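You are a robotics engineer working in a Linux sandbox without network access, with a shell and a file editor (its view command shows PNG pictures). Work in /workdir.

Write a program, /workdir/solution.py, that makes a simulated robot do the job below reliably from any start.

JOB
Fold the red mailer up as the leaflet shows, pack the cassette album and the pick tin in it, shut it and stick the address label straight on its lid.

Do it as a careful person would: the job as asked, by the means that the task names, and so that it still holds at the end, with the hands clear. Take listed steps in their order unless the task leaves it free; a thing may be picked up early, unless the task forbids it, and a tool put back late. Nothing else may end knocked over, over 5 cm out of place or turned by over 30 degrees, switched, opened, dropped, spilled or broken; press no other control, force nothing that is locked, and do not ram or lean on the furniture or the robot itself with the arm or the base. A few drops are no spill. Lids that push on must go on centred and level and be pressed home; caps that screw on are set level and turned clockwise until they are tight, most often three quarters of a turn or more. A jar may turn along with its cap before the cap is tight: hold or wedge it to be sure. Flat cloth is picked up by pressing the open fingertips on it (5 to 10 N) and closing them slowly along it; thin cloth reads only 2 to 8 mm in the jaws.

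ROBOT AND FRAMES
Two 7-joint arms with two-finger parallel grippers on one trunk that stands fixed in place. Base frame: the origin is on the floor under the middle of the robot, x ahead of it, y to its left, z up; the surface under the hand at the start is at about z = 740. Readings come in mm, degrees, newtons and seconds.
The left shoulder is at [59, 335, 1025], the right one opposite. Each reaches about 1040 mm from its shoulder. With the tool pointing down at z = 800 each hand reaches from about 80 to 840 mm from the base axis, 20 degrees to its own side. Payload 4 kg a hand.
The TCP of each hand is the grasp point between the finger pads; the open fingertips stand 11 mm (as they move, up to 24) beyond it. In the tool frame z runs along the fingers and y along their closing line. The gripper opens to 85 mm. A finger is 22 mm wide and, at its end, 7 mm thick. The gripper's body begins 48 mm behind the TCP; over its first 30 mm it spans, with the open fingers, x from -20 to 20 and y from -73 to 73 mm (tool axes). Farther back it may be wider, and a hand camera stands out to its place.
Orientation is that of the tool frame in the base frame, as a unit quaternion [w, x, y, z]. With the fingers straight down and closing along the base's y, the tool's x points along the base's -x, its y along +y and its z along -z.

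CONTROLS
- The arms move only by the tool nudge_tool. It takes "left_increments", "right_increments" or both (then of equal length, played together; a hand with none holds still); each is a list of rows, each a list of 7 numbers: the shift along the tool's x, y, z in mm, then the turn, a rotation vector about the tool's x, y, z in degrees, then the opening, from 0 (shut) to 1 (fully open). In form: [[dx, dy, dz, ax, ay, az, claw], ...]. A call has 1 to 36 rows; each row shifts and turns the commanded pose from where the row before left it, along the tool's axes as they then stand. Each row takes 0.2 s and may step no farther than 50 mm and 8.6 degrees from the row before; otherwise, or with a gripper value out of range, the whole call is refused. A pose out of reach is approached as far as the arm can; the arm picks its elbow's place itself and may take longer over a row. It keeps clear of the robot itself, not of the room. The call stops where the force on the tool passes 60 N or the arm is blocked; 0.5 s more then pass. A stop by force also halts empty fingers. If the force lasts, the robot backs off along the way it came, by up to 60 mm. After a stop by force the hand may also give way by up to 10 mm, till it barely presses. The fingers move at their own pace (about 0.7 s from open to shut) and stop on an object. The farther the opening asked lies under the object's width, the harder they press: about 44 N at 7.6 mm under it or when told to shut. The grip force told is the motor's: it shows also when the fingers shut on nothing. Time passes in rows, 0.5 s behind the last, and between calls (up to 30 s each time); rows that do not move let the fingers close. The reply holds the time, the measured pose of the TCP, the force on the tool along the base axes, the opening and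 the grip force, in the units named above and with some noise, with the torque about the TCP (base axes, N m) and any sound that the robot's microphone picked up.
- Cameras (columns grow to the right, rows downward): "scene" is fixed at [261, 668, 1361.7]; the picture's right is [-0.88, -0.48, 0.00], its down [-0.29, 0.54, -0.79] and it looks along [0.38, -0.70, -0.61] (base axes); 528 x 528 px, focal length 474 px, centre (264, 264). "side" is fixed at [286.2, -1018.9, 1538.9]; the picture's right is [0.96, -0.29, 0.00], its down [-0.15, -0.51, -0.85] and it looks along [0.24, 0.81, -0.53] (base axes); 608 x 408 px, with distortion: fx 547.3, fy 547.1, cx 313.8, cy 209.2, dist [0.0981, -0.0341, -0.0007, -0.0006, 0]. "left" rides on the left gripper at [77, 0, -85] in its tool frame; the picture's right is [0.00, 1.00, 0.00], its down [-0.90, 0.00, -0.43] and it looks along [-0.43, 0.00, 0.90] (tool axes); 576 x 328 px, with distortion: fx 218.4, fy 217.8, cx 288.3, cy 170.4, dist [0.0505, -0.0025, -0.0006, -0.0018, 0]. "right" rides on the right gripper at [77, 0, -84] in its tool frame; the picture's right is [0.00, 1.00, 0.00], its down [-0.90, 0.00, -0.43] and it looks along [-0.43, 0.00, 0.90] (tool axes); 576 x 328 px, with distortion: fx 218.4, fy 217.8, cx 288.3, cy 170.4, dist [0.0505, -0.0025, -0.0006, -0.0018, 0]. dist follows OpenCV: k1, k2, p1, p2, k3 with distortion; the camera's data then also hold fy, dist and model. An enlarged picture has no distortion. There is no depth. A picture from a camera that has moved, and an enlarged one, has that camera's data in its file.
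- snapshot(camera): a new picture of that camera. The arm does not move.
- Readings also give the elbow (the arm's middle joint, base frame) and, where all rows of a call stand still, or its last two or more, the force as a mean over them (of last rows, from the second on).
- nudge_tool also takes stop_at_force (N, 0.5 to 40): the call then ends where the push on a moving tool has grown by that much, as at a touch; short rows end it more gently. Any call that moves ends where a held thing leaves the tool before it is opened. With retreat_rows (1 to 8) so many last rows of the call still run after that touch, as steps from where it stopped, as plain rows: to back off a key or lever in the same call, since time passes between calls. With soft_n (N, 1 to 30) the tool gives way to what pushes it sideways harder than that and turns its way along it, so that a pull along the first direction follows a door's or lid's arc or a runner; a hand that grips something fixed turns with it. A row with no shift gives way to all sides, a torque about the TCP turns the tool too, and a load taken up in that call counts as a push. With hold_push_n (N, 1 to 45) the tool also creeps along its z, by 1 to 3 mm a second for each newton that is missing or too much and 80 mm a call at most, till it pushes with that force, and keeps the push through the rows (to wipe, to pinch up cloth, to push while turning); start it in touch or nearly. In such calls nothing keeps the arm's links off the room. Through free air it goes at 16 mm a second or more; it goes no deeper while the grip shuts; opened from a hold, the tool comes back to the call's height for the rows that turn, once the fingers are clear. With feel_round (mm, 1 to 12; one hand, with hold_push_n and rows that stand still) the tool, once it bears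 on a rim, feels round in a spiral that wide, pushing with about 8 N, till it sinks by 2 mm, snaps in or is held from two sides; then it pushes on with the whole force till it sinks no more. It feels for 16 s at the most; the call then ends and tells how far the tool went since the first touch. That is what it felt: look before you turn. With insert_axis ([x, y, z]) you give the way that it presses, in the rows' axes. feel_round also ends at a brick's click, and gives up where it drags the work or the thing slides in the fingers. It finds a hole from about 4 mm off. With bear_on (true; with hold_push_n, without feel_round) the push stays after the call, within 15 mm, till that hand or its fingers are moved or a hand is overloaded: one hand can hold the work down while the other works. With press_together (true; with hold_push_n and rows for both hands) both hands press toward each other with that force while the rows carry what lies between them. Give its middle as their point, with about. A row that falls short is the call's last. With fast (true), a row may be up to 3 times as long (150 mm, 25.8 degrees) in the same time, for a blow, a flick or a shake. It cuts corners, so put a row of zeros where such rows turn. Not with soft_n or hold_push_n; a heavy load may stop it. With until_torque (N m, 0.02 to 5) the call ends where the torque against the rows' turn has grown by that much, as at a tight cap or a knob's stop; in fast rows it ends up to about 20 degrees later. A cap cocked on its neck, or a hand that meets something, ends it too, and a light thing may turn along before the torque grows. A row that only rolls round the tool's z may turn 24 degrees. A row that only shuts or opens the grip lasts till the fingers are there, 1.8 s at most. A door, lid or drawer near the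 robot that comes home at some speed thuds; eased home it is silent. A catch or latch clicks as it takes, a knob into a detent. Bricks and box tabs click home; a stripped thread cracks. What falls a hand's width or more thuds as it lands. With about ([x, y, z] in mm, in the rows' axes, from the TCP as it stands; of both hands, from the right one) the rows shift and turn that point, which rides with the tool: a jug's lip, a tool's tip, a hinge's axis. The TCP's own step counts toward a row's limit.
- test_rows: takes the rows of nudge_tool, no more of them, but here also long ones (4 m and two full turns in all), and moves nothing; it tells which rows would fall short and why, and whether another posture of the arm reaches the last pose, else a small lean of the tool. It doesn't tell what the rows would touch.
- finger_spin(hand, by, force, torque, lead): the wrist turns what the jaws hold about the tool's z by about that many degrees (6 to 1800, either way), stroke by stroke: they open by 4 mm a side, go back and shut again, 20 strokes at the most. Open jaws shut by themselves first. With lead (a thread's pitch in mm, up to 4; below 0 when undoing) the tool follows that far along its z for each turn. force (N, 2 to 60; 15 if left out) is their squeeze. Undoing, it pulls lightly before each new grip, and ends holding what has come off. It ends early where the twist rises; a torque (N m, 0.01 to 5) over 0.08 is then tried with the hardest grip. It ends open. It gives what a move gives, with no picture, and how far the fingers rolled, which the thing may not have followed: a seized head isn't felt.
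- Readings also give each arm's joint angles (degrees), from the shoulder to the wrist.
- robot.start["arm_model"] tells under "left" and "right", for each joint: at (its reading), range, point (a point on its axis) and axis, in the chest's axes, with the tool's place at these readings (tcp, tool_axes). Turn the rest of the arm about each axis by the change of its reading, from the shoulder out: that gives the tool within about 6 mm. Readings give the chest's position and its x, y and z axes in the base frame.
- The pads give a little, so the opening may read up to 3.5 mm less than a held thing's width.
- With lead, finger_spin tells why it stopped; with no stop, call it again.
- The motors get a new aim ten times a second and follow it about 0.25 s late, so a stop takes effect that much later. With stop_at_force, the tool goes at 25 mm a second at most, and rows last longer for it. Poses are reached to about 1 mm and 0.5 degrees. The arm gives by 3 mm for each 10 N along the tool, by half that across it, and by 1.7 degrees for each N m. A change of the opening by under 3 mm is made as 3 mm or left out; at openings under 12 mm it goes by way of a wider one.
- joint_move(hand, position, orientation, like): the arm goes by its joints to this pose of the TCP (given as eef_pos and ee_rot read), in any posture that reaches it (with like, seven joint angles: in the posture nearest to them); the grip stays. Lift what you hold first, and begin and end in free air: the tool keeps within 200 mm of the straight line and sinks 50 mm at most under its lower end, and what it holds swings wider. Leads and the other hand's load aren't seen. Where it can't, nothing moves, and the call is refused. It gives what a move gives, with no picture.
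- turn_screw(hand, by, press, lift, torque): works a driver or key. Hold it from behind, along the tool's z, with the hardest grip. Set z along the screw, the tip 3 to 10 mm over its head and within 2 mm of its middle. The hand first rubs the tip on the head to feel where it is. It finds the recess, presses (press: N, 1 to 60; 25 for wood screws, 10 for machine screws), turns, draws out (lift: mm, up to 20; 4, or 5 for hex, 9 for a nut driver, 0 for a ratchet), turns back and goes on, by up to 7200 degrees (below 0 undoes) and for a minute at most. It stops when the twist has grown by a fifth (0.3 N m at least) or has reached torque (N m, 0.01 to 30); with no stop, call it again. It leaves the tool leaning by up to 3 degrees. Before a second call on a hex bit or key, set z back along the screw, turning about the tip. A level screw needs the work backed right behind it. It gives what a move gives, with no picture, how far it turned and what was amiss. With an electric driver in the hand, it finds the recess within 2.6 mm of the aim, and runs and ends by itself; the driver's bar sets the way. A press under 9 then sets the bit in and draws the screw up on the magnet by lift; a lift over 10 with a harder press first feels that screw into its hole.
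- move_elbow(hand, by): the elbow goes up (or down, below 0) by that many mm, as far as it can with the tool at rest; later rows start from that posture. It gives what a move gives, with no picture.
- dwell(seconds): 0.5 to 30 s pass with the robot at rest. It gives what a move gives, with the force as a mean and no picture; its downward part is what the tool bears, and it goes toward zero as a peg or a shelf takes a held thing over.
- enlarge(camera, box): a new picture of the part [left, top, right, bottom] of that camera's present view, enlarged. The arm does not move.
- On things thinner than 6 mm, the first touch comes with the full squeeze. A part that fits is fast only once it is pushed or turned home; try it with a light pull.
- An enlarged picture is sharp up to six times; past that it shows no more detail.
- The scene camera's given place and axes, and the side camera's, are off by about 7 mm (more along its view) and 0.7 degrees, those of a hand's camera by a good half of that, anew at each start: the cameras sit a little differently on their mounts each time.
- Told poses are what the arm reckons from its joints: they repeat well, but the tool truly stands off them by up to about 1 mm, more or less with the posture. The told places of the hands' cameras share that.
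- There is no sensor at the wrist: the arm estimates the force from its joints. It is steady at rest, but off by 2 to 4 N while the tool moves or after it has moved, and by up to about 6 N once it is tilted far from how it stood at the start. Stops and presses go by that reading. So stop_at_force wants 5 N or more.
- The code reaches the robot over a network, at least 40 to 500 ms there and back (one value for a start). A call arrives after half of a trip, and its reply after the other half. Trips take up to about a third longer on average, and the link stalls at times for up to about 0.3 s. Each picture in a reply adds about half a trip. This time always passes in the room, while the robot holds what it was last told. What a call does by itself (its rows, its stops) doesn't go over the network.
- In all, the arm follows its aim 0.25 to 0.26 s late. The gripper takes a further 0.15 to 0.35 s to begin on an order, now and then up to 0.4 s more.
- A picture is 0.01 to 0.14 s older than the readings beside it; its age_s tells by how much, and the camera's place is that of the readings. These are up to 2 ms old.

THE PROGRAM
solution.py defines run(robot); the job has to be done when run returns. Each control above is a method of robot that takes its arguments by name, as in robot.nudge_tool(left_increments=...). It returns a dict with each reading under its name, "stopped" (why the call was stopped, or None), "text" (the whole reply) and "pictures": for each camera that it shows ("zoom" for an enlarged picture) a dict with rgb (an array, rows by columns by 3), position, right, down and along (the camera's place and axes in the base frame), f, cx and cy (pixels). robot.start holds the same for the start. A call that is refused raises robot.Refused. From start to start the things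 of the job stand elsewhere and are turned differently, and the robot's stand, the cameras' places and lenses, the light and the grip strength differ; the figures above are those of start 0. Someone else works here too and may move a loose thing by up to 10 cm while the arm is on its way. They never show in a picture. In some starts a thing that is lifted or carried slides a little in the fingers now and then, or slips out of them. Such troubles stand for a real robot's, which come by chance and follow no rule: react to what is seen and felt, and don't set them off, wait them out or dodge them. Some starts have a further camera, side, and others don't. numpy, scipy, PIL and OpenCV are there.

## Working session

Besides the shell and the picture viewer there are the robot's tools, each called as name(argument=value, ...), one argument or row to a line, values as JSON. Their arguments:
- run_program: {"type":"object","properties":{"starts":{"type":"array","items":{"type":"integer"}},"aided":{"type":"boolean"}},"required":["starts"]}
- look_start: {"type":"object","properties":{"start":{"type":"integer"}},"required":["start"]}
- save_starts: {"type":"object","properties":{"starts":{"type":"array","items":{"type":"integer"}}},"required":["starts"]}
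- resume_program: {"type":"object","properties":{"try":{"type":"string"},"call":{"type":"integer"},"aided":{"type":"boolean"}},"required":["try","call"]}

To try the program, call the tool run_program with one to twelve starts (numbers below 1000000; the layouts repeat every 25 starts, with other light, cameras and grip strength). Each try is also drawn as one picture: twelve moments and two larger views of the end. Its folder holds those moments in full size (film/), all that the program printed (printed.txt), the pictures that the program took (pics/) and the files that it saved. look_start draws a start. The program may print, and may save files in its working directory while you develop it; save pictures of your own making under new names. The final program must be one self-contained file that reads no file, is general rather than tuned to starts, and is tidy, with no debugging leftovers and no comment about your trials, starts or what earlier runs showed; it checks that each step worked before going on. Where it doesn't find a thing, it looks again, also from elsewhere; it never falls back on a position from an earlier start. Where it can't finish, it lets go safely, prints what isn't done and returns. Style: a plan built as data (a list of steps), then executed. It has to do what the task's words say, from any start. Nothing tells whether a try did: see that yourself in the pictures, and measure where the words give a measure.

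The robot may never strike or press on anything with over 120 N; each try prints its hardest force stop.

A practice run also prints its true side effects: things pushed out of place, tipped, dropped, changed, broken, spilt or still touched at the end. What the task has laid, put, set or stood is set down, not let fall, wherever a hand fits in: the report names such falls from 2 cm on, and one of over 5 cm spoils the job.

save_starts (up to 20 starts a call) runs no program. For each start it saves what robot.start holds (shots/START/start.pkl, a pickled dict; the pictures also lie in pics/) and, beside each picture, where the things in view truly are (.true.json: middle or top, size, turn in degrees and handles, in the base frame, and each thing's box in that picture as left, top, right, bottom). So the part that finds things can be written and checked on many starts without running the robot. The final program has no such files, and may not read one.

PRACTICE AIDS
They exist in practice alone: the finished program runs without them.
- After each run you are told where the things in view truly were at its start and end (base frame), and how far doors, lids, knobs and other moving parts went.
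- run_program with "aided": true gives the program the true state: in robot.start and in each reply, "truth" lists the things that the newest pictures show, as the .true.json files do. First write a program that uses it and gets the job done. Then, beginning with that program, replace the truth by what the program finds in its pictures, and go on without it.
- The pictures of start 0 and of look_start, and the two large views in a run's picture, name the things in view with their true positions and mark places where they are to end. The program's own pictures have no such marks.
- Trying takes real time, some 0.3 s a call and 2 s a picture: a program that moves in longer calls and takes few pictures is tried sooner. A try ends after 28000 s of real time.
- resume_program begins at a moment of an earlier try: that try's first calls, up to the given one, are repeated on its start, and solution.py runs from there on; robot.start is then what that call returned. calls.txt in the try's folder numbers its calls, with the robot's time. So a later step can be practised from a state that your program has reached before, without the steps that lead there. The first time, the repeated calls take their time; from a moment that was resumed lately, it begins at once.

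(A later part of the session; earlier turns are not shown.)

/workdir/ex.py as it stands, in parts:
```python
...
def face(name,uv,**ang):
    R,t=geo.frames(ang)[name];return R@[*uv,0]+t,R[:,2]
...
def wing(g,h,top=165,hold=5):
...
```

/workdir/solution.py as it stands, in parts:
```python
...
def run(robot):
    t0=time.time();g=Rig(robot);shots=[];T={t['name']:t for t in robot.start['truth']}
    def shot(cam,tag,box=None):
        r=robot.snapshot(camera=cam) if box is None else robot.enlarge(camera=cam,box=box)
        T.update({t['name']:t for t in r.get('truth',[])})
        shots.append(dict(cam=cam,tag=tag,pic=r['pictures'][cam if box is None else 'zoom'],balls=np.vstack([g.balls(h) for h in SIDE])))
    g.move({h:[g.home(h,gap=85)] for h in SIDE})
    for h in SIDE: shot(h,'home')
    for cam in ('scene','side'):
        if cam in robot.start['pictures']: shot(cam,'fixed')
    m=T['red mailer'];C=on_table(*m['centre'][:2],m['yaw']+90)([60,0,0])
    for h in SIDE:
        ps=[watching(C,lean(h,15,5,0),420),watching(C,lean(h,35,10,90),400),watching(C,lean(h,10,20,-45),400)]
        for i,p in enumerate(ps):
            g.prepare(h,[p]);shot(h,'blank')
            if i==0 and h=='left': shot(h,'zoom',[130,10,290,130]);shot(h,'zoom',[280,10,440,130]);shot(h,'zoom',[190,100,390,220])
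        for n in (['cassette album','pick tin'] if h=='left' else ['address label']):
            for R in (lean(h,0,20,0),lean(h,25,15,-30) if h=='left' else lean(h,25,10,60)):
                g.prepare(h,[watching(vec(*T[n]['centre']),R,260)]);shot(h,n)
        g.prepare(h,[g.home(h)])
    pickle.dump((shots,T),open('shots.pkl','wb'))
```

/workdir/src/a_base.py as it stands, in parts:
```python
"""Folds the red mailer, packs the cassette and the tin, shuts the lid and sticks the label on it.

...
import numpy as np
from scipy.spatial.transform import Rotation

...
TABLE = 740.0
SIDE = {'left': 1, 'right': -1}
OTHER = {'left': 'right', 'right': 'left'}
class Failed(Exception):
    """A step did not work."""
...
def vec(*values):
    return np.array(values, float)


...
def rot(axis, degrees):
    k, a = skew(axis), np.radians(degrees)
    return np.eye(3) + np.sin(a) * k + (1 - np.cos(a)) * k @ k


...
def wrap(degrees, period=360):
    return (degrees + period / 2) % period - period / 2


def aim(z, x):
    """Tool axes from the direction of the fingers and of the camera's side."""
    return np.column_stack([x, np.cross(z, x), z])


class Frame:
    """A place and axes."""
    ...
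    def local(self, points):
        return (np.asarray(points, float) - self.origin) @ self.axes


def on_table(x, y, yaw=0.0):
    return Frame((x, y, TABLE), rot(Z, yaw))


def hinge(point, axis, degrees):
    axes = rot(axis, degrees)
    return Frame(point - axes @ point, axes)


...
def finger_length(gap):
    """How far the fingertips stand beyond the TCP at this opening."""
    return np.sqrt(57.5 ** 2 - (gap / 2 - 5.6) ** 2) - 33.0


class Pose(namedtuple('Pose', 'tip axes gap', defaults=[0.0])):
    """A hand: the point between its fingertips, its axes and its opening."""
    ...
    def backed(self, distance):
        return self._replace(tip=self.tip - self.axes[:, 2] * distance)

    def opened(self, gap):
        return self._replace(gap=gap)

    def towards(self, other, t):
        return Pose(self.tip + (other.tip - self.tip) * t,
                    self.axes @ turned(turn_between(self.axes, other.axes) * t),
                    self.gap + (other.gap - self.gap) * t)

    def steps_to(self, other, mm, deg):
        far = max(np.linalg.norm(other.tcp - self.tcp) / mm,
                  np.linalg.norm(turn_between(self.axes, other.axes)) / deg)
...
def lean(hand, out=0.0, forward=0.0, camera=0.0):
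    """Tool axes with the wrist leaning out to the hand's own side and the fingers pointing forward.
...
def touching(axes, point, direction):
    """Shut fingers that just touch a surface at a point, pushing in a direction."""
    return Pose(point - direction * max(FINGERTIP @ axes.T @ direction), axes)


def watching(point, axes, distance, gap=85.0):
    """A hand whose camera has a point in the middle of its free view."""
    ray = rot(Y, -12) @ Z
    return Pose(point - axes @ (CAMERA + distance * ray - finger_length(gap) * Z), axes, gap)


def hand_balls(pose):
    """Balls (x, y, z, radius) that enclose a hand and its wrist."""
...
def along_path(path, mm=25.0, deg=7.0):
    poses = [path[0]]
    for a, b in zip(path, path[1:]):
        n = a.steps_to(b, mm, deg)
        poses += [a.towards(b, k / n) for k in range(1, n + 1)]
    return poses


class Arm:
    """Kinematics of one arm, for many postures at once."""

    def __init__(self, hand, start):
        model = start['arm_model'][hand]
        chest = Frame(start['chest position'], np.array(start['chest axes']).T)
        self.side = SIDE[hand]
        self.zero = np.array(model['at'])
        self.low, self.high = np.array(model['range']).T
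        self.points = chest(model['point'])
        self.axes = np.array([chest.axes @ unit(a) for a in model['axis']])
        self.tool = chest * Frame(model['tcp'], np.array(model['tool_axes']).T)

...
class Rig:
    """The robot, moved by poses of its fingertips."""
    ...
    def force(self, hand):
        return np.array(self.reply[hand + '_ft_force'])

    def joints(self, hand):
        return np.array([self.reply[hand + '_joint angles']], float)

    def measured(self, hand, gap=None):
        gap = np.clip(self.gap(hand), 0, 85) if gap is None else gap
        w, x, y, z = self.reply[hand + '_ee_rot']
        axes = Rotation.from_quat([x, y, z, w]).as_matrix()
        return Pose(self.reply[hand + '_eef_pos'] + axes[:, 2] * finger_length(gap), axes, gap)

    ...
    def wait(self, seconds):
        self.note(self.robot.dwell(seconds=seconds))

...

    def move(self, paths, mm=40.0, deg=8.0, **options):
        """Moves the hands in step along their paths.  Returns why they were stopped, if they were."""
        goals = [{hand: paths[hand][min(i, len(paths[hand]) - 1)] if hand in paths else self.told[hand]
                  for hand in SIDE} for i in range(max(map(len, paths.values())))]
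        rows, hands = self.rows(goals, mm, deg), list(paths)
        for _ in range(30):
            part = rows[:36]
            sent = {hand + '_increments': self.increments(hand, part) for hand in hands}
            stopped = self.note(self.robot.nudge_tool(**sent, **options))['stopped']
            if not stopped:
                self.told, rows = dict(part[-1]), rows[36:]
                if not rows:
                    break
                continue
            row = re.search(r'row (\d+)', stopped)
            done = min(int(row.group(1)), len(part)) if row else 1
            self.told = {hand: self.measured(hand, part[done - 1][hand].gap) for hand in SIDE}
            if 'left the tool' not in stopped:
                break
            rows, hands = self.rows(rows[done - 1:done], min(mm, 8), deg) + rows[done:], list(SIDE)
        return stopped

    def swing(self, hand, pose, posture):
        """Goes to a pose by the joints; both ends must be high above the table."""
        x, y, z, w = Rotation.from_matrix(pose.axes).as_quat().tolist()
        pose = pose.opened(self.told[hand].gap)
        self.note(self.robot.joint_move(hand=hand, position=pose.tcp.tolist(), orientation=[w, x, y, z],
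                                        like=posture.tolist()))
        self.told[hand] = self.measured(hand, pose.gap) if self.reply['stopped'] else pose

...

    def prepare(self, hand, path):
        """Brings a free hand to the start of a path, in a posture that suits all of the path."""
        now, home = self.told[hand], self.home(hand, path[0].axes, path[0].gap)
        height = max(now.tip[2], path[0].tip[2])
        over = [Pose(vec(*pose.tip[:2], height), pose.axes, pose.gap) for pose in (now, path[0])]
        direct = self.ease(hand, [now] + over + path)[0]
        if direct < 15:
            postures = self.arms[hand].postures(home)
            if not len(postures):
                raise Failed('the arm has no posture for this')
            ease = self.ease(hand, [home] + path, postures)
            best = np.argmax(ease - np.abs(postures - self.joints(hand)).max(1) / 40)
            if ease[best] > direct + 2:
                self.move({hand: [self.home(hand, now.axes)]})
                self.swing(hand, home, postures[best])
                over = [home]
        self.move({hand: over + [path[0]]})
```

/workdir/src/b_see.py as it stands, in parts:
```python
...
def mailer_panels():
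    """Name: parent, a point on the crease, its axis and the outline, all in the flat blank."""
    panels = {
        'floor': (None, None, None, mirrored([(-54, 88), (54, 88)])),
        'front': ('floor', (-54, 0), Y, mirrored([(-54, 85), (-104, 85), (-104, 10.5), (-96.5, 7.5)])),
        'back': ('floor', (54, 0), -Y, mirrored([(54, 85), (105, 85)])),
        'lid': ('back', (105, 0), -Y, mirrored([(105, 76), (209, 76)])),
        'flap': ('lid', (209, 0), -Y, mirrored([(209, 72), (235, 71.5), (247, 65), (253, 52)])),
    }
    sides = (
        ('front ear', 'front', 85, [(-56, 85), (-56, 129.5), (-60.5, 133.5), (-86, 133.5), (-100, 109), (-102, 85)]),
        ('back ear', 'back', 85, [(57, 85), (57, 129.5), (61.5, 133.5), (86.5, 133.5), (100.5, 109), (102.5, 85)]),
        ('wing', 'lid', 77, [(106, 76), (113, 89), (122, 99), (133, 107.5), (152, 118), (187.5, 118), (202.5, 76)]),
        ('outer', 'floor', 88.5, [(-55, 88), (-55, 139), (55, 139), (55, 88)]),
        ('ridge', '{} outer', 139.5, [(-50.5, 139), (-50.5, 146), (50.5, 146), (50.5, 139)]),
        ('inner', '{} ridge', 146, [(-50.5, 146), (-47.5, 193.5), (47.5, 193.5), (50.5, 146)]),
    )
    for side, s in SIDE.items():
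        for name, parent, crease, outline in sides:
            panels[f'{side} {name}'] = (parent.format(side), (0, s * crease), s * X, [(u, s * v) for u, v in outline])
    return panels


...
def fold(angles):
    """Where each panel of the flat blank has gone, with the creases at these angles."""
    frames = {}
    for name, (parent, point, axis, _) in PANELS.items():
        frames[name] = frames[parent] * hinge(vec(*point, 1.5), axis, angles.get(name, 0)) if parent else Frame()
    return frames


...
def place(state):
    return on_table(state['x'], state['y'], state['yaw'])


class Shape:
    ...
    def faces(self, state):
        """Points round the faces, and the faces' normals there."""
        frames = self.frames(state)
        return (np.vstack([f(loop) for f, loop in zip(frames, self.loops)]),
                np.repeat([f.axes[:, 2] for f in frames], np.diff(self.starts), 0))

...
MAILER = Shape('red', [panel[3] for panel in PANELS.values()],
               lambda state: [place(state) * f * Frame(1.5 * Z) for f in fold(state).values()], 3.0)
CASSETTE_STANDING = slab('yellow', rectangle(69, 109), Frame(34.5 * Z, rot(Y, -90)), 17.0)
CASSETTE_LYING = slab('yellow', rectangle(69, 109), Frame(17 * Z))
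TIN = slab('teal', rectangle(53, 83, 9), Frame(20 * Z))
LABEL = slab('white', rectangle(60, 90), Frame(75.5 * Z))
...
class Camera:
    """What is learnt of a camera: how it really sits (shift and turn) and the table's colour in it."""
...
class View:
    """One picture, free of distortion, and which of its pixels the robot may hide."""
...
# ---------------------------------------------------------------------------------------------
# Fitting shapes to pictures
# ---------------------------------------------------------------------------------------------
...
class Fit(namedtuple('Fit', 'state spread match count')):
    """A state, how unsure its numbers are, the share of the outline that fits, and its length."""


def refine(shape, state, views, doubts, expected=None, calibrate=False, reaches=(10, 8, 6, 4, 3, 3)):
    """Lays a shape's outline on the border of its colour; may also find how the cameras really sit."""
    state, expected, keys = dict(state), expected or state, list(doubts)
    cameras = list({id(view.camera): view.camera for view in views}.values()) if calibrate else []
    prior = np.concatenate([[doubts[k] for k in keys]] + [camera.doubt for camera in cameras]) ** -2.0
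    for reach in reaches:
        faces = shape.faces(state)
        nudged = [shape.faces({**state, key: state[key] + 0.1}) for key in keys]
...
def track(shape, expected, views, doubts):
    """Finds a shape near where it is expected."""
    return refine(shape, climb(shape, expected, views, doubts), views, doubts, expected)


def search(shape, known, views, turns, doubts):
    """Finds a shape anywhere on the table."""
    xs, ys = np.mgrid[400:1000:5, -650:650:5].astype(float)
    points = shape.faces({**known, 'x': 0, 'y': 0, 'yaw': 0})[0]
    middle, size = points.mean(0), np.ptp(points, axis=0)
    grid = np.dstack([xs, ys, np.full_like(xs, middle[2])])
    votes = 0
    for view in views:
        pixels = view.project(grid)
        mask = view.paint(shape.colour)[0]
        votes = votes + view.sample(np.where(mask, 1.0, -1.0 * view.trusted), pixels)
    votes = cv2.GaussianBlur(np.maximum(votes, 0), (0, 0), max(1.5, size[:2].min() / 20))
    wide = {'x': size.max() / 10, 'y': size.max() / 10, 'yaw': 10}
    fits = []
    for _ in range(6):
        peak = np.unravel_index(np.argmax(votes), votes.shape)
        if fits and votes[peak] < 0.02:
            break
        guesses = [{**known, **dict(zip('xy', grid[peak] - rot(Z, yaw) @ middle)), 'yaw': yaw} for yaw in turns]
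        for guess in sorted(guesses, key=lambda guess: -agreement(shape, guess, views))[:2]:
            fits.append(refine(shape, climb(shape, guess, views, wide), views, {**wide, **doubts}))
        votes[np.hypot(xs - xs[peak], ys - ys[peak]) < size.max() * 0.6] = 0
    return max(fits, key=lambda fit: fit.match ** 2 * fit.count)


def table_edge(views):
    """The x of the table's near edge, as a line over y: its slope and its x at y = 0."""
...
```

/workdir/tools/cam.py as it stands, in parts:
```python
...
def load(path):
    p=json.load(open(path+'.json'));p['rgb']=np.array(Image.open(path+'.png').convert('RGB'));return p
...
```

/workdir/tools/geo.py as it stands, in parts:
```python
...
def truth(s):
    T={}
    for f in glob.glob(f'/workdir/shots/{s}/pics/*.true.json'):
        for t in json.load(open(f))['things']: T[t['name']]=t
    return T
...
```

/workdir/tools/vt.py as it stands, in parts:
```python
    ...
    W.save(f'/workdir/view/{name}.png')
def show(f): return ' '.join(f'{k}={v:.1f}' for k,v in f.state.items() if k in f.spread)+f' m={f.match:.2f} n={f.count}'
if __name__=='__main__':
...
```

```bash
cd /workdir; python3 - <<'E'
import re
s=open('src/a_base.py').read()
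s=s.replace("from scipy.spatial.transform import Rotation","from scipy.spatial import cKDTree\nfrom scipy.spatial.transform import Rotation")
s=s.replace('''    def opened(self, gap):
        return self._replace(gap=gap)
''','''    def opened(self, gap):
        return self._replace(gap=gap)

    def jaws(self, gap):
        """Only the fingers move."""
        return self.opened(gap).backed(finger_length(self.gap) - finger_length(gap))

    def at_height(self, z):
        return self.moved(0, 0, max(0, z - self.tip[2]))
''')
s=s[:s.index("\n    def prepare(self, hand, path):")]
s=s.replace('''class Arm:
''','''def sweep(path):
    return np.array([hand_balls(pose) for pose in along_path(path)])


class Room:
    """Points on the things, and balls round the other arm, that a hand has to keep clear of."""

    def __init__(self, points, balls=((0, 0, 0, 0),)):
        self.tree, self.balls = cKDTree(np.vstack([[(0, 0, 0)], *points])), np.array(balls, float)

    def clearance(self, balls):
        things = self.tree.query(balls[..., :3], distance_upper_bound=150)[0]
        arm = np.linalg.norm(balls[..., None, :3] - self.balls[:, :3], axis=-1) - self.balls[:, 3]
        return (np.minimum(things, arm.min(-1)) - balls[..., 3]).min(-1)

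    def route(self, start, end):
        """The lowest way between two poses that is free."""
        def crowding(path):
            return np.sum(np.maximum(0, 25 - self.clearance(sweep(path))) ** 3) + 300 * len(along_path(path))

        heights = [max(start.tip[2], end.tip[2]), TABLE + 130, TABLE + 200, TABLE + 270]
        return min([[start, end]] + [[start, start.at_height(z), end.at_height(z), end] for z in heights], key=crowding)


class Arm:
''')
s=s.replace('''    def move(self, paths, mm=40.0, deg=8.0, **options):''','''    def move(self, paths, mm=40.0, deg=8.0, carrying=False, **options):''')
s=s.replace("if 'left the tool' not in stopped:","if carrying or 'left the tool' not in stopped:")
open('src/a_base.py','w').write(s)

s=open('src/b_see.py').read()
s=s.replace('''    votes = cv2.GaussianBlur(np.maximum(votes, 0), (0, 0), max(1.5, size[:2].min() / 20))
''','''    blur = max(1.5, size[:2].min() / 20)
    votes = np.subtract(*(cv2.GaussianBlur(np.maximum(votes, 0), (0, 0), k * blur) for k in (1, 3)))
''')
open('src/b_see.py','w').write(s)
E
cat > src/c_job.py <<'E'
from b_see import *


# ---------------------------------------------------------------------------------------------
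# What is known, and how it is kept up to date
# ---------------------------------------------------------------------------------------------

def block(frame, depth, width, height):
    """Points that fill a block standing on a frame."""
    spans = ((-depth / 2, depth / 2), (-width / 2, width / 2), (0, height))
    return frame(np.stack(np.meshgrid(*[np.linspace(a, b, int((b - a) / 9) + 2) for a, b in spans]), -1).reshape(-1, 3))


def mailer_points(state):
    loops = np.split(MAILER.faces(state)[0], MAILER.starts[1:-1])
    return np.vstack([loop.mean(0) + (loop - loop.mean(0)) * k for loop in loops for k in (1, 0.65, 0.3)])


Thing = namedtuple('Thing', 'hand shapes doubts')
THINGS = {
    'cassette': Thing('left', (CASSETTE_STANDING, CASSETTE_LYING), {}),
    'tin': Thing('left', (TIN,), {}),
    'label': Thing('right', (LABEL,), {'z': 3}),
}
BULK = {CASSETTE_STANDING: (0, 17, 109, 69), CASSETTE_LYING: (0, 69, 109, 17), TIN: (0, 53, 83, 20),
        LABEL: (53, 122, 120, 76)}
OVERVIEWS = ((15, 5, 0), (35, 10, 90), (10, 20, -45))
MAILER_VIEWS = ((30, 25, 0), (45, 0, 45), (15, 35, 0), (40, 15, -30))


class Job:
    """The robot, its cameras and what is known of the things."""

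    def __init__(self, robot):
        self.rig = Rig(robot)
        self.cameras = {name: Camera(name in SIDE) for name in robot.start['pictures']}
        self.mailer = {}
        self.things = {}
        self.edge = None

    @property
    def box(self):
        return place(self.mailer)

    def angle(self, panel):
        return self.mailer.get(panel, 0.0)

    def edge_at(self, y):
        return float(np.polyval(self.edge, y))

    def edge_u(self):
        """Where the table ends under the mailer."""
        return self.edge_at(self.mailer['y']) - self.mailer['x']

    def obstacles(self, but=()):
        return [block(place(state) * Frame(BULK[shape][0] * X), *BULK[shape][1:])
                for name, (shape, state) in self.things.items() if name not in but]

    def room(self, hand, but=()):
        mailer = [mailer_points(self.mailer)] if self.mailer else []
        return Room(self.obstacles(but) + mailer, self.rig.balls(OTHER[hand]))

    # Moving

    def move(self, paths, frame=None, **options):
        """Moves the hands along paths that are given in a frame, the mailer's if none is named."""
        frame = frame or self.box
        stopped = self.rig.move({hand: [frame * pose for pose in path] for hand, path in paths.items()}, **options)
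        if stopped:
            raise Failed(stopped)

    def go(self, hand, path, frame=None, **options):
        self.move({hand: path}, frame, **options)

    def grip(self, hand, gap):
        self.go(hand, [self.rig.told[hand].jaws(gap)], Frame())

    def reach(self, hand, path, frame=None):
        """Brings a free hand to the start of a path, clear of the things, in a posture that suits the path."""
        rig, room = self.rig, self.room(hand)
        path = [(frame or self.box) * pose for pose in path]
        route = room.route(rig.told[hand], path[0])
        ease = rig.ease(hand, route + path)[0]
        if ease < 15:
            home = rig.home(hand, path[0].axes)
            postures, onward = rig.arms[hand].postures(home), room.route(home, path[0])
            eases = rig.ease(hand, onward + path, postures) if len(postures) else [ease]
            if max(eases) > ease + 3:
                best = np.argmax(eases - np.abs(postures - rig.joints(hand)).max(1) / 40)
                rig.move({hand: room.route(rig.told[hand], rig.home(hand, rig.told[hand].axes))[1:]})
                rig.swing(hand, home, postures[best])
                route = onward
        self.go(hand, route[1:] + path[:1], Frame())

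    def park(self, hand):
        self.reach(hand, [self.rig.home(hand, gap=85)], Frame())

    # Looking

    def see(self, camera):
        picture = self.rig.robot.snapshot(camera=camera)['pictures'][camera]
        return View(self.cameras[camera], picture, np.vstack([self.rig.balls(hand) for hand in SIDE]))

    def look(self, hand, point, distance, axes):
        """A picture of a point, from as near to that distance as there is room for."""
        room = self.room(hand)
        poses = [watching(point, axes, distance + more) for more in (0, 30, 60, 100)]
        self.reach(hand, [max(poses, key=lambda pose: min(30, room.clearance(hand_balls(pose))))], Frame())
        return self.see(hand)

    def measure(self, hands, doubts=None, slack=5.0):
        """Finds the mailer anew, and the angles of the creases that are in doubt."""
        doubts = {'x': slack, 'y': slack, 'yaw': slack / 2, **(doubts or {})}
        spots = [(hand, angles) for angles in MAILER_VIEWS for hand in hands]
        for pair in zip(spots[::2], spots[1::2]):
            views = [self.look(hand, self.box((30, 0, 30)), 330, lean(hand, *angles)) for hand, angles in pair]
            fit = track(MAILER, self.mailer, views, doubts)
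            if not fit.good:
                rough = search(MAILER, self.mailer, views, range(-60, 61, 15), doubts)
                fit = max(fit, track(MAILER, rough.state, views, doubts), key=lambda f: f.match)
            if fit.good:
                self.mailer = fit.state
                return fit
        raise Failed('the mailer is not seen as it should be')

    def find(self, name, views=()):
        """Looks closely at a thing; where it is not, searches the table for it."""
        hand, shapes, doubts = THINGS[name]
        for spot in ((700, 280), (620, 100), (780, 350), (600, 420), None):
            if views:
                fits = {shape: search(shape, dict.fromkeys(doubts, 0), views, range(-75, 90, 30), doubts) for shape in shapes}
                shape = max(fits, key=lambda shape: fits[shape].merit)
                self.things[name] = shape, fits[shape].state
            shape, state = self.things[name]
            state = {**state, 'yaw': wrap(state['yaw'], 180)}
            middle = shape.faces(state)[0].mean(0)
            facing = rot(Z, np.clip(state['yaw'], -30, 30))
            views = [self.look(hand, middle, 260, facing @ lean(hand, *angles)) for angles in ((-5, 25, 0), (25, 20, 0))]
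            fit = track(shape, state, views, {'x': 10, 'y': 10, 'yaw': 8, **doubts})
            if fit.good:
                self.things[name] = shape, {**fit.state, 'yaw': wrap(fit.state['yaw'], 180)}
                return self.things[name]
            if spot:
                views.append(self.look(hand, vec(spot[0], SIDE[hand] * spot[1], TABLE), 420, lean(hand, 10, 15)))
        del self.things[name]
        raise Failed(f'the {name} is not to be found')


def survey(job):
    """Finds the blank and, by its known outline, how the cameras really sit; then the other things."""
    job.mailer, job.things = {}, {}
    job.move({hand: [job.rig.home(hand, gap=85)] for hand in SIDE}, Frame())
    for camera in job.cameras.values():
        camera.fix = np.zeros(6)
    views = [job.see(name) for name in job.cameras]
    state = search(MAILER, {}, views, range(-60, 61, 15), {}).state
    for hand in SIDE:
        views += [job.look(hand, place(state)((60, 0, 0)), 410, lean(hand, *angles)) for angles in OVERVIEWS]
        job.park(hand)
    doubts = {'x': 20, 'y': 20, 'yaw': 5}
    job.mailer = refine(MAILER, state, views, doubts, calibrate=True, reaches=(12, 8, 6, 4, 3, 3, 2, 2)).state
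    near = [view for view in views if view.camera in (job.cameras['left'], job.cameras['right'])]
    if not all(refine(MAILER, job.mailer, [view], {'x': 0.1}, reaches=(3,)).good for view in near[2:]):
        raise Failed('the blank is not seen alike in all pictures')
    job.edge = table_edge(near)
    for name in THINGS:
        job.find(name, views)
E
cat > src/d_fold.py <<'E'
from c_job import *


# ---------------------------------------------------------------------------------------------
# Folding.  Paths are given in the mailer's frame.  A crease springs back by about two fifths,
# so it is bent well past where it is to stay and held there for a while.
# ---------------------------------------------------------------------------------------------

OVERHANG = 13.0
ROCK = 38.0


def on_panel(name, u, v, angles):
    """A point of the blank's underside, and the way to push there to fold it on."""
    frame = fold(angles)[name]
    return frame((u, v, 0)), frame.axes[:, 2]


def pushing(axes, name, u, v, angles):
    return touching(axes, *on_panel(name, u, v, angles))


def on_floor(axes, u, v):
    return touching(axes, vec(u, v, 3), -Z)


def work_spot(job):
    """A place at the table's edge where the blank and the hands have room."""
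    swept = [sweep(path).reshape(-1, 4) for path in (fork_path(-OVERHANG), clamp_path(), *map(ears_path, SIDE),
                                                     *(sum(side_path(hand, -OVERHANG), []) for hand in SIDE))]
    blank = mailer_points({'x': 0, 'y': 0, 'yaw': 0}) - TABLE * Z
    balls = np.vstack(swept + [np.column_stack([blank, np.full(len(blank), 2)])])
    room = Room(job.obstacles())
    spots = [vec(job.edge_at(y) + OVERHANG, y, 0) for y in range(-130, 131, 10)]
    return max(spots, key=lambda spot: min(30, room.clearance(balls + [*spot[:2], TABLE, 0])) - abs(spot[1]) / 15)


def drag_route(job, goal):
    """Places (x, y, yaw) by which the flat blank gets to a goal without pushing anything."""
    start = vec(job.mailer['x'], job.mailer['y'], job.mailer['yaw'])
    room = Room(job.obstacles())
    blank = mailer_points({'x': 0, 'y': 0, 'yaw': 0})[::2] - TABLE * Z

    def route(share):
        via = start + (goal - start) * share
        return [a + (b - a) * t for a, b in ((start, via), (via, goal)) for t in np.linspace(0.125, 1, 8)]

    def crowding(spots):
        return sum(max(0, 20 - room.tree.query(on_table(*spot)(blank))[0].min()) ** 2 for spot in spots)

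    return min((route(vec(a, b, c)) for a in (0.5, 1, 0.2) for b in (0.5, 0, 1) for c in (0.5, 0, 1)), key=crowding)


def drag_blank(job):
    """Slides the blank, under two fingers, till its front wall hangs over the table's edge."""
    goal = work_spot(job)
    fingers = {hand: on_floor(lean(hand, 32), 10, SIDE[hand] * 50) for hand in SIDE}
    for _ in range(4):
        job.measure(SIDE)
        before = job.mailer
        if np.all(np.abs(goal - [before['x'], before['y'], before['yaw']]) < [2.5, 4, 1.2]):
            return
        for hand, pose in fingers.items():
            job.reach(hand, [pose.backed(110).opened(85), pose])
        if not track(MAILER, before, [job.see(hand) for hand in SIDE], {'x': 2, 'y': 2, 'yaw': 1}).good:
            continue
        job.move({hand: [pose.backed(60), pose.moved(0, 0, 12), pose.moved(0, 0, 12)] for hand, pose in fingers.items()}, mm=15)
        job.move({hand: [pose.moved(0, 0, -8)] for hand, pose in fingers.items()}, mm=4)
        route = [on_table(*spot) for spot in drag_route(job, goal)]
        job.move({hand: [frame * pose.moved(0, 0, -8) for frame in route] for hand, pose in fingers.items()}, Frame(), mm=5, deg=1.5)
        job.mailer = {**before, **dict(zip(('x', 'y', 'yaw'), goal))}
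        job.move({hand: [pose.moved(0, 0, 12)] for hand, pose in fingers.items()}, mm=5)
        job.move({hand: [pose.backed(100)] for hand, pose in fingers.items()})
    raise Failed("the blank does not come to the table's edge")


def raise_front_wall(job):
    """One hand pins the floor; the other hooks under the front wall and bends it far over."""
    axes = lean('right', 0, 25)
    pin = on_floor(lean('left', 35), 15, 20)

    def wall(angle):
        if angle < 65:
            return Pose(on_panel('front', -104, -18, {'front': angle})[0] + axes @ vec(11, 0, 18), axes)
        return pushing(axes, 'front', -89, -18, {'front': angle})

    under = [Pose(vec(-125, -18, z), axes) for z in (90, -22)]
    bend = [wall(angle) for angle in range(0, 161, 10)]
    job.reach('left', [pin.backed(80), pin])
    job.reach('right', under + bend)
    job.go('left', [pin.moved(0, 0, 12)])
    job.go('left', [pin.moved(0, 0, -14)], mm=4)
    job.go('right', under[1:])
    job.go('right', bend, mm=8)
    job.rig.wait(25)
    job.go('right', [wall(angle) for angle in range(130, 49, -20)] + [Pose(vec(-110, -40, 90), axes)])
    job.go('left', [pin.moved(0, 2, 12)], mm=6)
    job.go('left', [pin.backed(100)])
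    job.mailer.update({'front': 87, 'left front ear': -12, 'right front ear': -12, 'x': job.mailer['x'] + 4})
    job.measure(SIDE, {'front': 15, 'left front ear': 8, 'right front ear': 8})
    if job.angle('front') < 70:
        raise Failed('the front wall does not stay up')


def rocked(edge_u, angle):
    """The mailer tipped over the table's edge."""
    return hinge(vec(edge_u + 4, 0, 0), -Y, angle)


def fork(edge_u, rock, back, gap, out=0.0):
    """The left hand's fingers either side of the lid's left wing."""
    angles = {'back': back, 'lid': -8 * min(1, back / 45), 'left wing': np.interp(back, [45, 140], [15, -8])}
    return rocked(edge_u, rock) * fold(angles)['left wing'] * Pose(vec(170, 92 + out, 1.5), aim(-Y, X), gap)


def fork_path(edge_u):
    lowered = [fork(edge_u, ROCK * (1 - t), 50 * t, 6) for t in np.linspace(0, 1, 9)]
    return ([fork(edge_u, ROCK, 0, 60, 60).moved(0, 0, 40), fork(edge_u, ROCK, 0, 60, 60), fork(edge_u, ROCK, 0, 60)]
            + lowered + [fork(edge_u, 0, back, 6) for back in range(55, 111, 5)])


def clamp_path():
    """The left hand comes astride the back wall's left end, shuts on it and presses down on the floor."""
    pose = Pose(vec(54, 72, 13), lean('left', 62, 0, 90))
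    return ([pose.moved(6, 100, 60).opened(60), pose.moved(6, 85, 6).opened(60), pose.moved(6, 0, 6).opened(60)]
            + [pose.moved(gap / 6 - 4, 0, 5).opened(gap) for gap in (45, 35, 25, 15, 8, 0, 0, 0)] + [pose.moved(-4, 0, -7)])


def raise_back_wall(job):
    """The right hand tips the lid off the table and pins the floor; the left hand leads the lid up."""
    edge = job.edge_u()

    def pressing(rock, u, forward, height=0.0):
        axes = lean('right', 0, forward)
        return Pose(rocked(edge, rock)((u, 0, 3)) - 11 * axes[:, 0] + height * Z, axes)

    tipping = [pressing(rock, -45, rock + 3) for rock in np.linspace(0, ROCK, 6)]
    lowering = [pressing(ROCK * (1 - t), 2, ROCK - 8 * t) for t in np.linspace(0, 1, 9)]
    lead = fork_path(edge)
    job.reach('left', lead)
    job.reach('right', [tipping[0].moved(0, 0, 80)] + tipping + lowering)
    job.go('right', [tipping[0].moved(0, 0, 5)], mm=20)
    job.go('right', tipping, mm=3, deg=3)
    job.go('left', lead[1:3], mm=15)
    job.go('left', [lead[2].opened(gap) for gap in (45, 30, 15, 8, 2, 2, 2)])
    if job.rig.gap('left') < 2.4:
        raise Failed("the lid's wing is not in the fingers")
    job.go('right', [tipping[-1].backed(15), lowering[0].moved(0, 0, 12), lowering[0].moved(0, 0, 1)], mm=10)
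    job.move({'left': lead[3:12], 'right': lowering + [lowering[-1].moved(0, 0, -12)]}, mm=4, deg=4)
    job.go('left', lead[12:] + [lead[-1].opened(1)] * 4, mm=15, deg=5)
    job.rig.wait(25)
    job.go('left', [fork(edge, 0, back, 6) for back in range(105, 69, -5)], mm=15, deg=5)
    job.go('left', [fork(edge, 0, 70, gap) for gap in (15, 30, 45)] + [fork(edge, 0, 70, 45, 80)], mm=15)
    job.mailer.update({'back': 68, 'left wing': 4, 'x': job.mailer['x'] - 4})
    job.measure(['left'], {'front': 4, 'back': 10, 'lid': 5, 'left wing': 6})
    if job.angle('back') < 50:
        raise Failed('the back wall does not stay up')


def clamp_back_wall(job):
    """The left hand takes over from the right one, and holds the back wall upright too."""
    path = clamp_path()
    job.reach('left', path)
    job.go('left', path[1:3], mm=15)
    job.go('left', path[3:], mm=4)
    if not 2 < job.rig.gap('left') < 6:
        raise Failed('the back wall is not in the fingers')
    pin = job.rig.told['right']
    job.go('right', [pin.moved(0, 0, 16)], Frame(), mm=5)
    job.go('right', [pin.moved(-10, 0, 80), pin.moved(-50, -40, 130)], Frame())
    job.mailer.update({'back': 90, 'lid': 0})
    job.measure(['right'], {'front': 4, 'back': 3, 'lid': 4})


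def ear(hand, end, wall, angle):
    return pushing(lean(hand, 40), f'{hand} {end} ear', 70 if end == 'back' else -70, SIDE[hand] * 117,
                   {end: wall, f'{hand} {end} ear': angle})


def ears_path(hand):
    return [ear(hand, end, 87, angle) for end in ('front', 'back') for angle in (-30, 30, 90)]


def fold_ears(job, hand):
    """Bends both ears of one side far in, one after the other."""
    s, axes = SIDE[hand], lean(hand, 40)
    ways_in = {'front': [(-100, 140, 80), (-100, 125, 30)], 'back': [(-30, 165, 30), (95, 165, 30)]}
    job.reach(hand, [Pose(vec(-100, s * 140, 80), axes)] + ears_path(hand))
    for end, way in ways_in.items():
        wall = np.clip(job.angle(end) - 3 * (end == 'front'), 75, 90)
        job.go(hand, [Pose(vec(u, s * v, z), axes) for u, v, z in way])
        job.go(hand, [ear(hand, end, wall, angle) for angle in np.linspace(-30, 162, 17)], mm=10)
        job.rig.wait(10)
        job.go(hand, [ear(hand, end, wall, angle) for angle in range(130, 49, -20)])
        job.mailer[f'{hand} {end} ear'] = 92
    job.go(hand, [Pose(vec(20, s * 170, 80), axes)])
    job.measure([hand], {'front': 4, f'{hand} front ear': 12, f'{hand} back ear': 12})


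def square_front_wall(job):
    """Pushes the front wall quite upright, so that its ear lies low."""
    axes = lean('right', 0, 25)
    path = [Pose(vec(-100, -40, 90), axes)] + [pushing(axes, 'front', -89, -30, {'front': a}) for a in (55, 70, 80, 90, 94)]
    job.reach('right', path)
    job.go('right', path[1:2])
    job.go('right', path[2:], mm=5)
    job.go('right', path[1::-1])
    job.mailer['front'] = 90


def rolling(hand, outer, rolled, out, gap=None, u=-10.0, turn=0.0, at=34.0):
    """The inner finger on the inner wall, which is rolled over so far; without a gap, the other backs the outer wall."""
    s = SIDE[hand]
    axes = rot(Z, s * turn) @ lean(hand, out)
    inward = -s * axes[:, 1]
    angles = {f'{hand} outer': outer, f'{hand} ridge': 0.52 * rolled, f'{hand} inner': 0.48 * rolled}
    if outer + rolled < 90 - out:
        finger = on_panel(f'{hand} inner', u, s * 196, angles)[0] + 20 * axes[:, 2] - 13 * inward
    else:
        point, normal = on_panel(f'{hand} inner', u, s * (146 + at), angles)
        outline = np.array([[0, 0, 0], [0, -s * 7, 0], [0, -s * 13, -6.5]]) @ axes.T
        finger = point - normal * max(outline @ normal)
    if gap is None:
        point, normal = on_panel(f'{hand} outer', u, s * 120, angles)
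        gap = (finger - point) @ normal / (inward @ normal)
    return Pose(finger - inward * gap / 2, axes, gap)


def astride(hand, gap, z, outer=90.0):
    """Fingers either side of a side wall, the outer one at its outer face."""
    return Pose(vec(-10, SIDE[hand] * (outer - max(gap, 9.5) / 2), z), lean(hand), gap)


def side_path(hand, edge_u):
    """The way under the side panel's tip, its lifting, and the rolling of the inner wall."""
    lift = []
    for angle in range(0, 66, 5):
        early = 1 - np.clip((angle - 15) / 40, 0, 1)
        lift.append(rolling(hand, angle, 0.92 * angle, 38, 40, -10 + (edge_u - 6) * early, 15 * early, 30))
    way_in = [lift[0].moved(-10, SIDE[hand] * 45, 110), lift[0].moved(-10, SIDE[hand] * 45, -5), lift[0].moved(0, 0, -5)]
    roll = [rolling(hand, *stage) for stage in ((72, 70, 38, 44), (80, 80, 38, 44), (87, 90, 38, 44), (88, 105, 32),
                                                (88, 120, 24), (88, 135, 16), (89, 150, 9))]
    return way_in, lift, roll


def fold_side(job, hand):
    """Lifts the outer wall, rolls the inner wall over the ears and presses its tabs home."""
    way_in, lift, roll = side_path(hand, job.edge_u())
    down = [astride(hand, 30, 20), astride(hand, 33, 12), astride(hand, 33, 6)]
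    job.reach(hand, way_in + lift + roll + down)
    job.go(hand, way_in[1:])
    job.go(hand, lift, mm=8)
    job.go(hand, roll, mm=5, deg=3)
    job.go(hand, down, mm=3, deg=3)
    job.rig.heard = ''
    job.go(hand, [astride(hand, gap, 6) for gap in (28, 24, 20, 16, 12, 7, 3, 0, 0, 0)])
    ridge = Pose(vec(-10, SIDE[hand] * 82, 54), lean(hand))
    job.go(hand, [astride(hand, 14, 6), astride(hand, 20, 6), astride(hand, 24, 6, 93), astride(hand, 24, 70, 93)]
           + [ridge.moved(0, 0, 16)] * 3)
    job.go(hand, [ridge.moved(0, 0, -14)], mm=3)
    job.go(hand, [ridge.moved(0, 0, 4)], mm=6)
    job.go(hand, [ridge.moved(0, 0, 50)])
    job.mailer.update({f'{hand} {panel}': 90 for panel in ('front ear', 'back ear', 'outer', 'ridge', 'inner')})
    if 'click' not in job.rig.heard:
        raise Failed(f'the {hand} tabs did not click')
    job.measure([hand], {'front': 3, 'back': 3, 'lid': 4})


def hold_wall(job, hand):
    """Pinches a finished side wall and bears down on it."""
    above = Pose(vec(-10, SIDE[hand] * 85.2, 85), lean(hand), 30)
    wall = above.moved(0, 0, -60)
    job.reach(hand, [above, wall])
    job.go(hand, [wall], mm=15)
    job.go(hand, [wall.opened(gap) for gap in (20, 14, 8, 0, 0, 0)] + [wall.opened(0).moved(0, 0, -4)])
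    if not 6 < job.rig.gap(hand) < 13:
        raise Failed(f'the {hand} wall is not in the fingers')


def change_hands(job):
    """The right hand takes over the holding from the left one."""
    hold_wall(job, 'right')
    clamp = job.rig.told['left'].moved(0, 0, 5)
    job.go('left', [clamp.opened(gap) for gap in (0, 10, 20, 30, 30)], Frame())
    loose = Pose(vec(54, 72, 21), lean('left', 62, 0, 90), 30)
    job.go('left', [loose, loose.moved(0, 85, 0), loose.moved(0, 110, 72)], mm=15)
    job.measure(['left'], {'front': 4, 'back': 8, 'lid': 4})
E
cat > src/z_plan.py <<'E'
from d_fold import *


# ---------------------------------------------------------------------------------------------
# The plan
# ---------------------------------------------------------------------------------------------

Step = namedtuple('Step', 'name action arguments tries', defaults=[(), 1])

PLAN = [
    Step('find the things', survey, tries=3),
    Step("bring the blank to the table's edge", drag_blank),
    Step('raise the front wall', raise_front_wall),
    Step('raise the back wall', raise_back_wall),
    Step('hold the back wall', clamp_back_wall),
    Step('fold the right ears in', fold_ears, ('right',)),
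    Step('square the front wall', square_front_wall),
    Step('fold and lock the right wall', fold_side, ('right',)),
    Step('hold the right wall', change_hands),
    Step('fold the left ears in', fold_ears, ('left',)),
    Step('fold and lock the left wall', fold_side, ('left',)),
]


def carry_out(job, step):
    for tries_left in reversed(range(step.tries)):
        try:
            return step.action(job, *step.arguments)
        except Failed:
            if not tries_left:
                raise


def run(robot):
    job = Job(robot)
    for index, step in enumerate(PLAN):
        try:
            carry_out(job, step)
        except (Failed, robot.Refused) as reason:
            print(f'Stopped: {reason}.  Not done:', '; '.join(step.name for step in PLAN[index:]))
            return
E
python3 - <<'E'
s=open('/workdir/src/b_see.py').read()
s=s.replace('''    """A state, how unsure its numbers are, the share of the outline that fits, and its length."""
''','''    """A state, how unsure its numbers are, the share of the outline that fits, and its length."""

    @property
    def good(self):
        return self.match > 0.65 and self.count > 30

    @property
    def merit(self):
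        return self.match ** 3 * self.count
''').replace("key=lambda fit: fit.match ** 2 * fit.count","key=lambda fit: fit.merit")
open('/workdir/src/b_see.py','w').write(s)
E
cat > tools/build.py <<'E'
"""build.py [dev [from-step [to-step]]]: joins src/ into solution.py"""
import sys,glob,re
parts=[open(f).read() for f in sorted(glob.glob('/workdir/src/[a-z]_*.py'))]
text=parts[0].rstrip()+'\n'+''.join('\n\n'+re.sub(r'^from \w+ import \*\n+','',p).rstrip()+'\n' for p in parts[1:])
if sys.argv[1:2]==['dev']:
    text+=f"\n\nARGS={sys.argv[2:]!r}\n"+open('/workdir/tools/devtail.py').read()
open('/workdir/solution.py','w').write(text)
E
cat > tools/devtail.py <<'E'
# ---- development only ----
import pickle,os,sys,time,json,traceback,glob
np.set_printoptions(precision=1,suppress=True,linewidth=200)
class Spy:
    def __init__(s,robot): s.robot=robot;s.start=robot.start;s.Refused=robot.Refused;s.n=0;s.T={};s.fresh=[];s.t=0;s.take(robot.start)
    def take(s,r):
        s.fresh=[t['name'] for t in r.get('truth') or []];s.T.update({t['name']:t for t in r.get('truth') or []});s.t=r.get('time_s',s.t)
    def __getattr__(s,k):
        def call(**kw):
            r=getattr(s.robot,k)(**kw);s.n+=1;s.take(r);return r
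        return call
NAMES={'front':'front wall','back':'back wall','lid':'lid','flap':'tuck flap'}
for _h in SIDE: NAMES.update({f'{_h} {a}':f'{_h} {b}' for a,b in(('front ear','front ear'),('back ear','back ear'),('wing','lid wing'),('outer','outer wall'),('ridge','wall top'),('inner','inner wall'))})
def short(k): return k[:2].upper() if ' ' not in k else ''.join(w[0] for w in k.split()).upper()
def true_mailer(spy):
    m=spy.T.get('red mailer')
    if not m: return {}
    return dict(x=m['centre'][0],y=m['centre'][1],yaw=m['yaw']+90,**{k:spy.T['red mailer '+v]['now'] for k,v in NAMES.items() if 'red mailer '+v in spy.T})
def truth_line(spy):
    t=true_mailer(spy)
    if not t: return ''
    m=spy.T['red mailer']
    return f"T({t['x']:.0f},{t['y']:.0f},{t['yaw']:.0f}"+(f" z{m['centre'][2]-741:.0f} t{m['tilt']}" if m['tilt']>1 else '')+') '+' '.join(f'{short(k)}={v:.0f}' for k,v in t.items() if k in NAMES and abs(v)>2.5 and 'red mailer '+NAMES[k] in spy.fresh)
TRUE={'cassette':'cassette album','tin':'pick tin','label':'address label'}
def thing_line(spy,name):
    t=spy.T.get(TRUE[name]);return f"{name}{'' if TRUE[name] in spy.fresh else '(old)'}{[round(v) for v in t['centre']]} y{wrap(t['yaw']+90,180):.0f} t{t['tilt']}" if t else ''
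def run(robot):
    spy=Spy(robot);log=open('log.txt','w');shots=[];opts=dict(a.split('=') for a in ARGS)
    def say(*a): print(f'{spy.n} {spy.t:.0f}s',*a,file=log,flush=True)
    first=0
    if 'arm_model' in robot.start and not robot.start.get('time_s'): job=Job(spy)
    else:
        d=min((pickle.load(open(f,'rb')) for r in opts['from'].split(',') for f in glob.glob(f'/workdir/runs/{r}*/state*.pkl')),key=lambda d:abs(d['t']-robot.start.get('time_s',d['t']))+sum(np.abs(np.array(d['reply'][h+'_joint angles'])-robot.start[h+'_joint angles']).sum() for h in SIDE))
        spy.start=d['start'];job=Job(spy);first=d['index'];spy.n=d['n'];spy.T={**d['T'],**spy.T};job.rig.reply=robot.start;spy.t=d['t']
        job.rig.told={h:Pose(*p) for h,p in d['told'].items()}
        for k,(fix,table) in d['cams'].items(): job.cameras[k].fix,job.cameras[k].table=fix,table
        job.__dict__.update(d['rest']);job.things={k:(THINGS[k].shapes[i],st) for k,(i,st) in d['things'].items()}
        first=[s.name for s in PLAN].index(d['name']) if d['name'] in [s.name for s in PLAN] else first
    def save(index):
        if not spy.n: return
        spy.dwell(seconds=0.5)
        pickle.dump(dict(index=index,name=PLAN[index].name if index<len(PLAN) else '',n=spy.n,t=spy.t,T=spy.T,start={k:(v if k!='pictures' else dict.fromkeys(v)) for k,v in spy.start.items()},reply=job.rig.reply,told={h:tuple(p) for h,p in job.rig.told.items()},
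            cams={k:(c.fix,c.table) for k,c in job.cameras.items()},things={k:(THINGS[k].shapes.index(s),st) for k,(s,st) in job.things.items()},
            rest={k:v for k,v in job.__dict__.items() if k not in('rig','cameras','things') and not callable(v)}),open(f'state{index:02d}.pkl','wb'))
    def wrapped(obj,name,after):
        f=getattr(obj,name)
        def g(*a,**k):
            r=f(*a,**k);after(r,a,k);return r
        setattr(obj,name,g)
    def where():
        fr=[f for f in traceback.extract_stack() if f.name not in('g','where','moved','move','go','run','carry_out','<listcomp>','fitted','<dictcomp>') and f.filename==traceback.extract_stack()[-1].filename]
        return '/'.join(f'{f.name}:{f.lineno}' for f in fr[-2:])
    def moved(r,a,k):
        w=where();rig=job.rig;quiet=('reach' in w and not r and all(np.abs(rig.force(h)).max()<6 for h in a[0]))
        if quiet: return
        box=job.box if job.mailer else Frame()
        hs=' '.join(f"{h[0]}{box.local(rig.measured(h).tip).round().astype(int).tolist()} F{rig.force(h).round().astype(int).tolist()} e{np.linalg.norm(rig.measured(h).tcp-rig.told[h].tcp):.0f} g{rig.gap(h):.1f}".replace(', ',',') for h in a[0])
        heard=[l for l in rig.reply['text'].split('\n') if not l.startswith(('left','right','chest','time'))]
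        say(w,hs,truth_line(spy),*[thing_line(spy,n) for n in TRUE if n in ' '.join(f.name+' '+(f.line or '') for f in traceback.extract_stack()[:-2])+current[0] and 'survey' not in w],r or '',heard or '')
    current=['']
    wrapped(job.rig,'move',moved)
    wrapped(job.rig,'swing',lambda r,a,k:say('swing',a[0],job.rig.joints(a[0])[0].round().astype(int).tolist(),job.rig.reply['stopped'] or ''))
    see=job.see
    def see2(camera):
        pic=spy.snapshot(camera=camera)['pictures'][camera];balls=np.vstack([job.rig.balls(h) for h in SIDE])
        v=View(job.cameras[camera],pic,balls);v.number=len(shots)
        shots.append(dict(cam=camera,n=spy.n,pic={**{k:x for k,x in pic.items() if k!='rgb'},'png':cv2.imencode('.png',np.ascontiguousarray(pic['rgb'][...,:3]))[1]},balls=balls,T=dict(spy.T),fresh=spy.fresh));return v
    job.see=see2;fits=[]
    g=globals();track0=g['track']
    def fitted(shape,expected,views,doubts,*a,**k):
        t0=time.time();f=track0(shape,expected,views,doubts,*a,**k);name=[n for n,v in g.items() if v is shape][0]
        fits.append(dict(shape=name,expected=dict(expected),views=[v.number for v in views],doubts=doubts,state=f.state,cams={k:(c.fix,c.table) for k,c in job.cameras.items()},where=where(),true=true_mailer(spy)))
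        t=true_mailer(spy) if shape is MAILER else {}
        say(f'  FIT{len(fits)-1}',where().split('/')[0],name,' '.join(f"{k if k in('x','y','yaw','z') else short(k)}={f.state[k]:.1f}"+(f'({f.state[k]-t[k]:+.1f})' if k in t else '') for k in doubts),f'm={f.match:.2f} n={f.count}',*[thing_line(spy,n) for n in TRUE if n.upper() in name],f'{time.time()-t0:.1f}s');return f
    g['track']=fitted
    t0=time.time();result='all done'
    try:
        for index in range(first,min(len(PLAN),int(opts.get('to',99))+1)):
            step=PLAN[index];save(index);say(f'== {index} {step.name}');current[0]=step.name
            def action(*a,step=step):
                try: return step.action(*a)
                except Failed as e: say('FAILED',e,[f'{f.name}:{f.lineno}' for f in traceback.extract_tb(e.__traceback__)][1:]);raise
            carry_out(job,step._replace(action=action))
        save(index+1)
    except (Failed,robot.Refused) as e:
        result=f'failed at {index} {step.name}: {e}'
        if 'let_go' in g and 'letgo' in opts: let_go(job)
    except Exception: result='CRASH '+traceback.format_exc()[-600:]
    say('END',result,truth_line(spy),*[thing_line(spy,n) for n in TRUE]);print(result,f'{spy.t:.0f}s',f'real {time.time()-t0:.0f}s')
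    pickle.dump((shots,fits),open('shots.pkl','wb'))
E
cat > tools/offline.py <<'E'
import sys;sys.path[:0]=['/workdir/src','/workdir/tools']
from z_plan import *
import geo,time
np.set_printoptions(precision=1,suppress=True,linewidth=200)
EDGES={}
class Fake:
    def __init__(s,n): s.start=geo.start(n)
def job_of(n):
    T=geo.truth(n);j=Job(Fake(n));st=lambda k:dict(x=T[k]['centre'][0],y=T[k]['centre'][1],yaw=T[k]['yaw']+90)
    j.mailer=st('red mailer');j.things={'cassette':(CASSETTE_STANDING,st('cassette album')),'tin':(TIN,st('pick tin')),'label':(LABEL,st('address label'))}
    vs=[View(j.cameras[k],p,np.vstack([j.rig.balls(h) for h in SIDE])) for k,p in j.rig.robot.start['pictures'].items() if k in('scene','side')]
    try: e=table_edge(vs)[1]
    except Exception: e=480
    j.edge=vec(0,480 if e<505 else 530);return j
if __name__=='__main__':
  for n in range(25):
    j=job_of(n);t=time.time();spot=work_spot(j);room=Room(j.obstacles());F=on_table(*spot)
    c=lambda path:round(float(room.clearance(sweep([F*p for p in path])).min()))if room.clearance(sweep([F*p for p in path])).min()<999 else 999
    blank=mailer_points({'x':0,'y':0,'yaw':0})-TABLE*Z
    r=drag_route(j,spot)
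    print(n,spot[:2],'fork',c(fork_path(-13)),'clamp',c(clamp_path()),'ears',[c(ears_path(h)) for h in SIDE],'side',[c(sum(side_path(h,-13),[])) for h in SIDE],'blank',round(room.tree.query(F(blank))[0].min()),'drag',round(room.tree.query(j.box(blank))[0].min()),round(min(room.tree.query(on_table(*s)(blank))[0].min() for s in r)),round(time.time()-t,1))
E
python3 tools/offline.py
```

```text
0 [493.   0.] fork 38 clamp 1 ears [32, 26] side [30, 58] blank 55 drag 48 45 1.1
1 [493. -40.] fork 52 clamp 14 ears [92, 12] side [73, 58] blank 57 drag 18 23 1.0
2 [493. -60.] fork 46 clamp 37 ears [118, 104] side [49, 864] blank 34 drag 49 26 1.6
3 [543.   0.] fork 55 clamp 33 ears [86, 44] side [97, 84] blank 93 drag 2 16 1.7
4 [493. -70.] fork 61 clamp 32 ears [107, 88] side [97, 867] blank 70 drag 18 23 1.3
5 [ 543. -100.] fork 32 clamp 1 ears [25, 78] side [37, 904] blank 41 drag 16 25 1.8
6 [543. -20.] fork 31 clamp 59 ears [66, 885] side [868, 878] blank 33 drag 23 23 2.1
7 [493. -40.] fork 56 clamp 37 ears [119, 76] side [82, 857] blank 44 drag 40 35 1.3
8 [493.   0.] fork 70 clamp 76 ears [113, 97] side [846, 846] blank 90 drag 62 67 1.8
9 [493. -70.] fork 48 clamp 34 ears [117, 73] side [57, 867] blank 43 drag 53 25 1.3
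10 [493.   0.] fork 100 clamp 110 ears [857, 857] side [846, 846] blank 117 drag 78 78 1.3
11 [493.   0.] fork 67 clamp 77 ears [111, 63] side [846, 846] blank 75 drag 57 60 1.6
12 [493. -60.] fork 47 clamp 30 ears [110, 65] side [49, 864] blank 77 drag 57 50 1.1
13 [493.   0.] fork 51 clamp 50 ears [83, 59] side [121, 846] blank 71 drag 10 20 1.8
14 [ 493. -100.] fork 46 clamp 35 ears [117, 121] side [42, 878] blank 69 drag 3 14 1.6
15 [543.   0.] fork 72 clamp 67 ears [110, 73] side [873, 873] blank 89 drag 63 65 1.7
16 [543. -20.] fork 47 clamp 30 ears [109, 25] side [56, 878] blank 92 drag 46 49 2.3
17 [493.   0.] fork 93 clamp 90 ears [133, 100] side [846, 846] blank 138 drag 67 73 2.0
18 [493.   0.] fork 38 clamp 1 ears [33, 48] side [31, 46] blank 56 drag 42 47 1.4
19 [493.   0.] fork 87 clamp 79 ears [119, 857] side [846, 846] blank 137 drag 64 67 1.5
20 [493.   0.] fork 63 clamp 51 ears [112, 82] side [102, 123] blank 89 drag 5 12 1.5
21 [543.   0.] fork 63 clamp 74 ears [102, 85] side [873, 873] blank 115 drag 14 19 1.8
22 [493.   0.] fork 67 clamp 90 ears [102, 85] side [846, 846] blank 60 drag 15 20 2.1
23 [543. -40.] fork 46 clamp 10 ears [89, 10] side [58, 46] blank 54 drag 50 54 1.5
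24 [493.   0.] fork 59 clamp 37 ears [105, 857] side [108, 846] blank 136 drag 38 45 2.2
```

```bash
cd /workdir; python3 tools/build.py dev && python3 -c "import solution"
```

```text
(no output)
```

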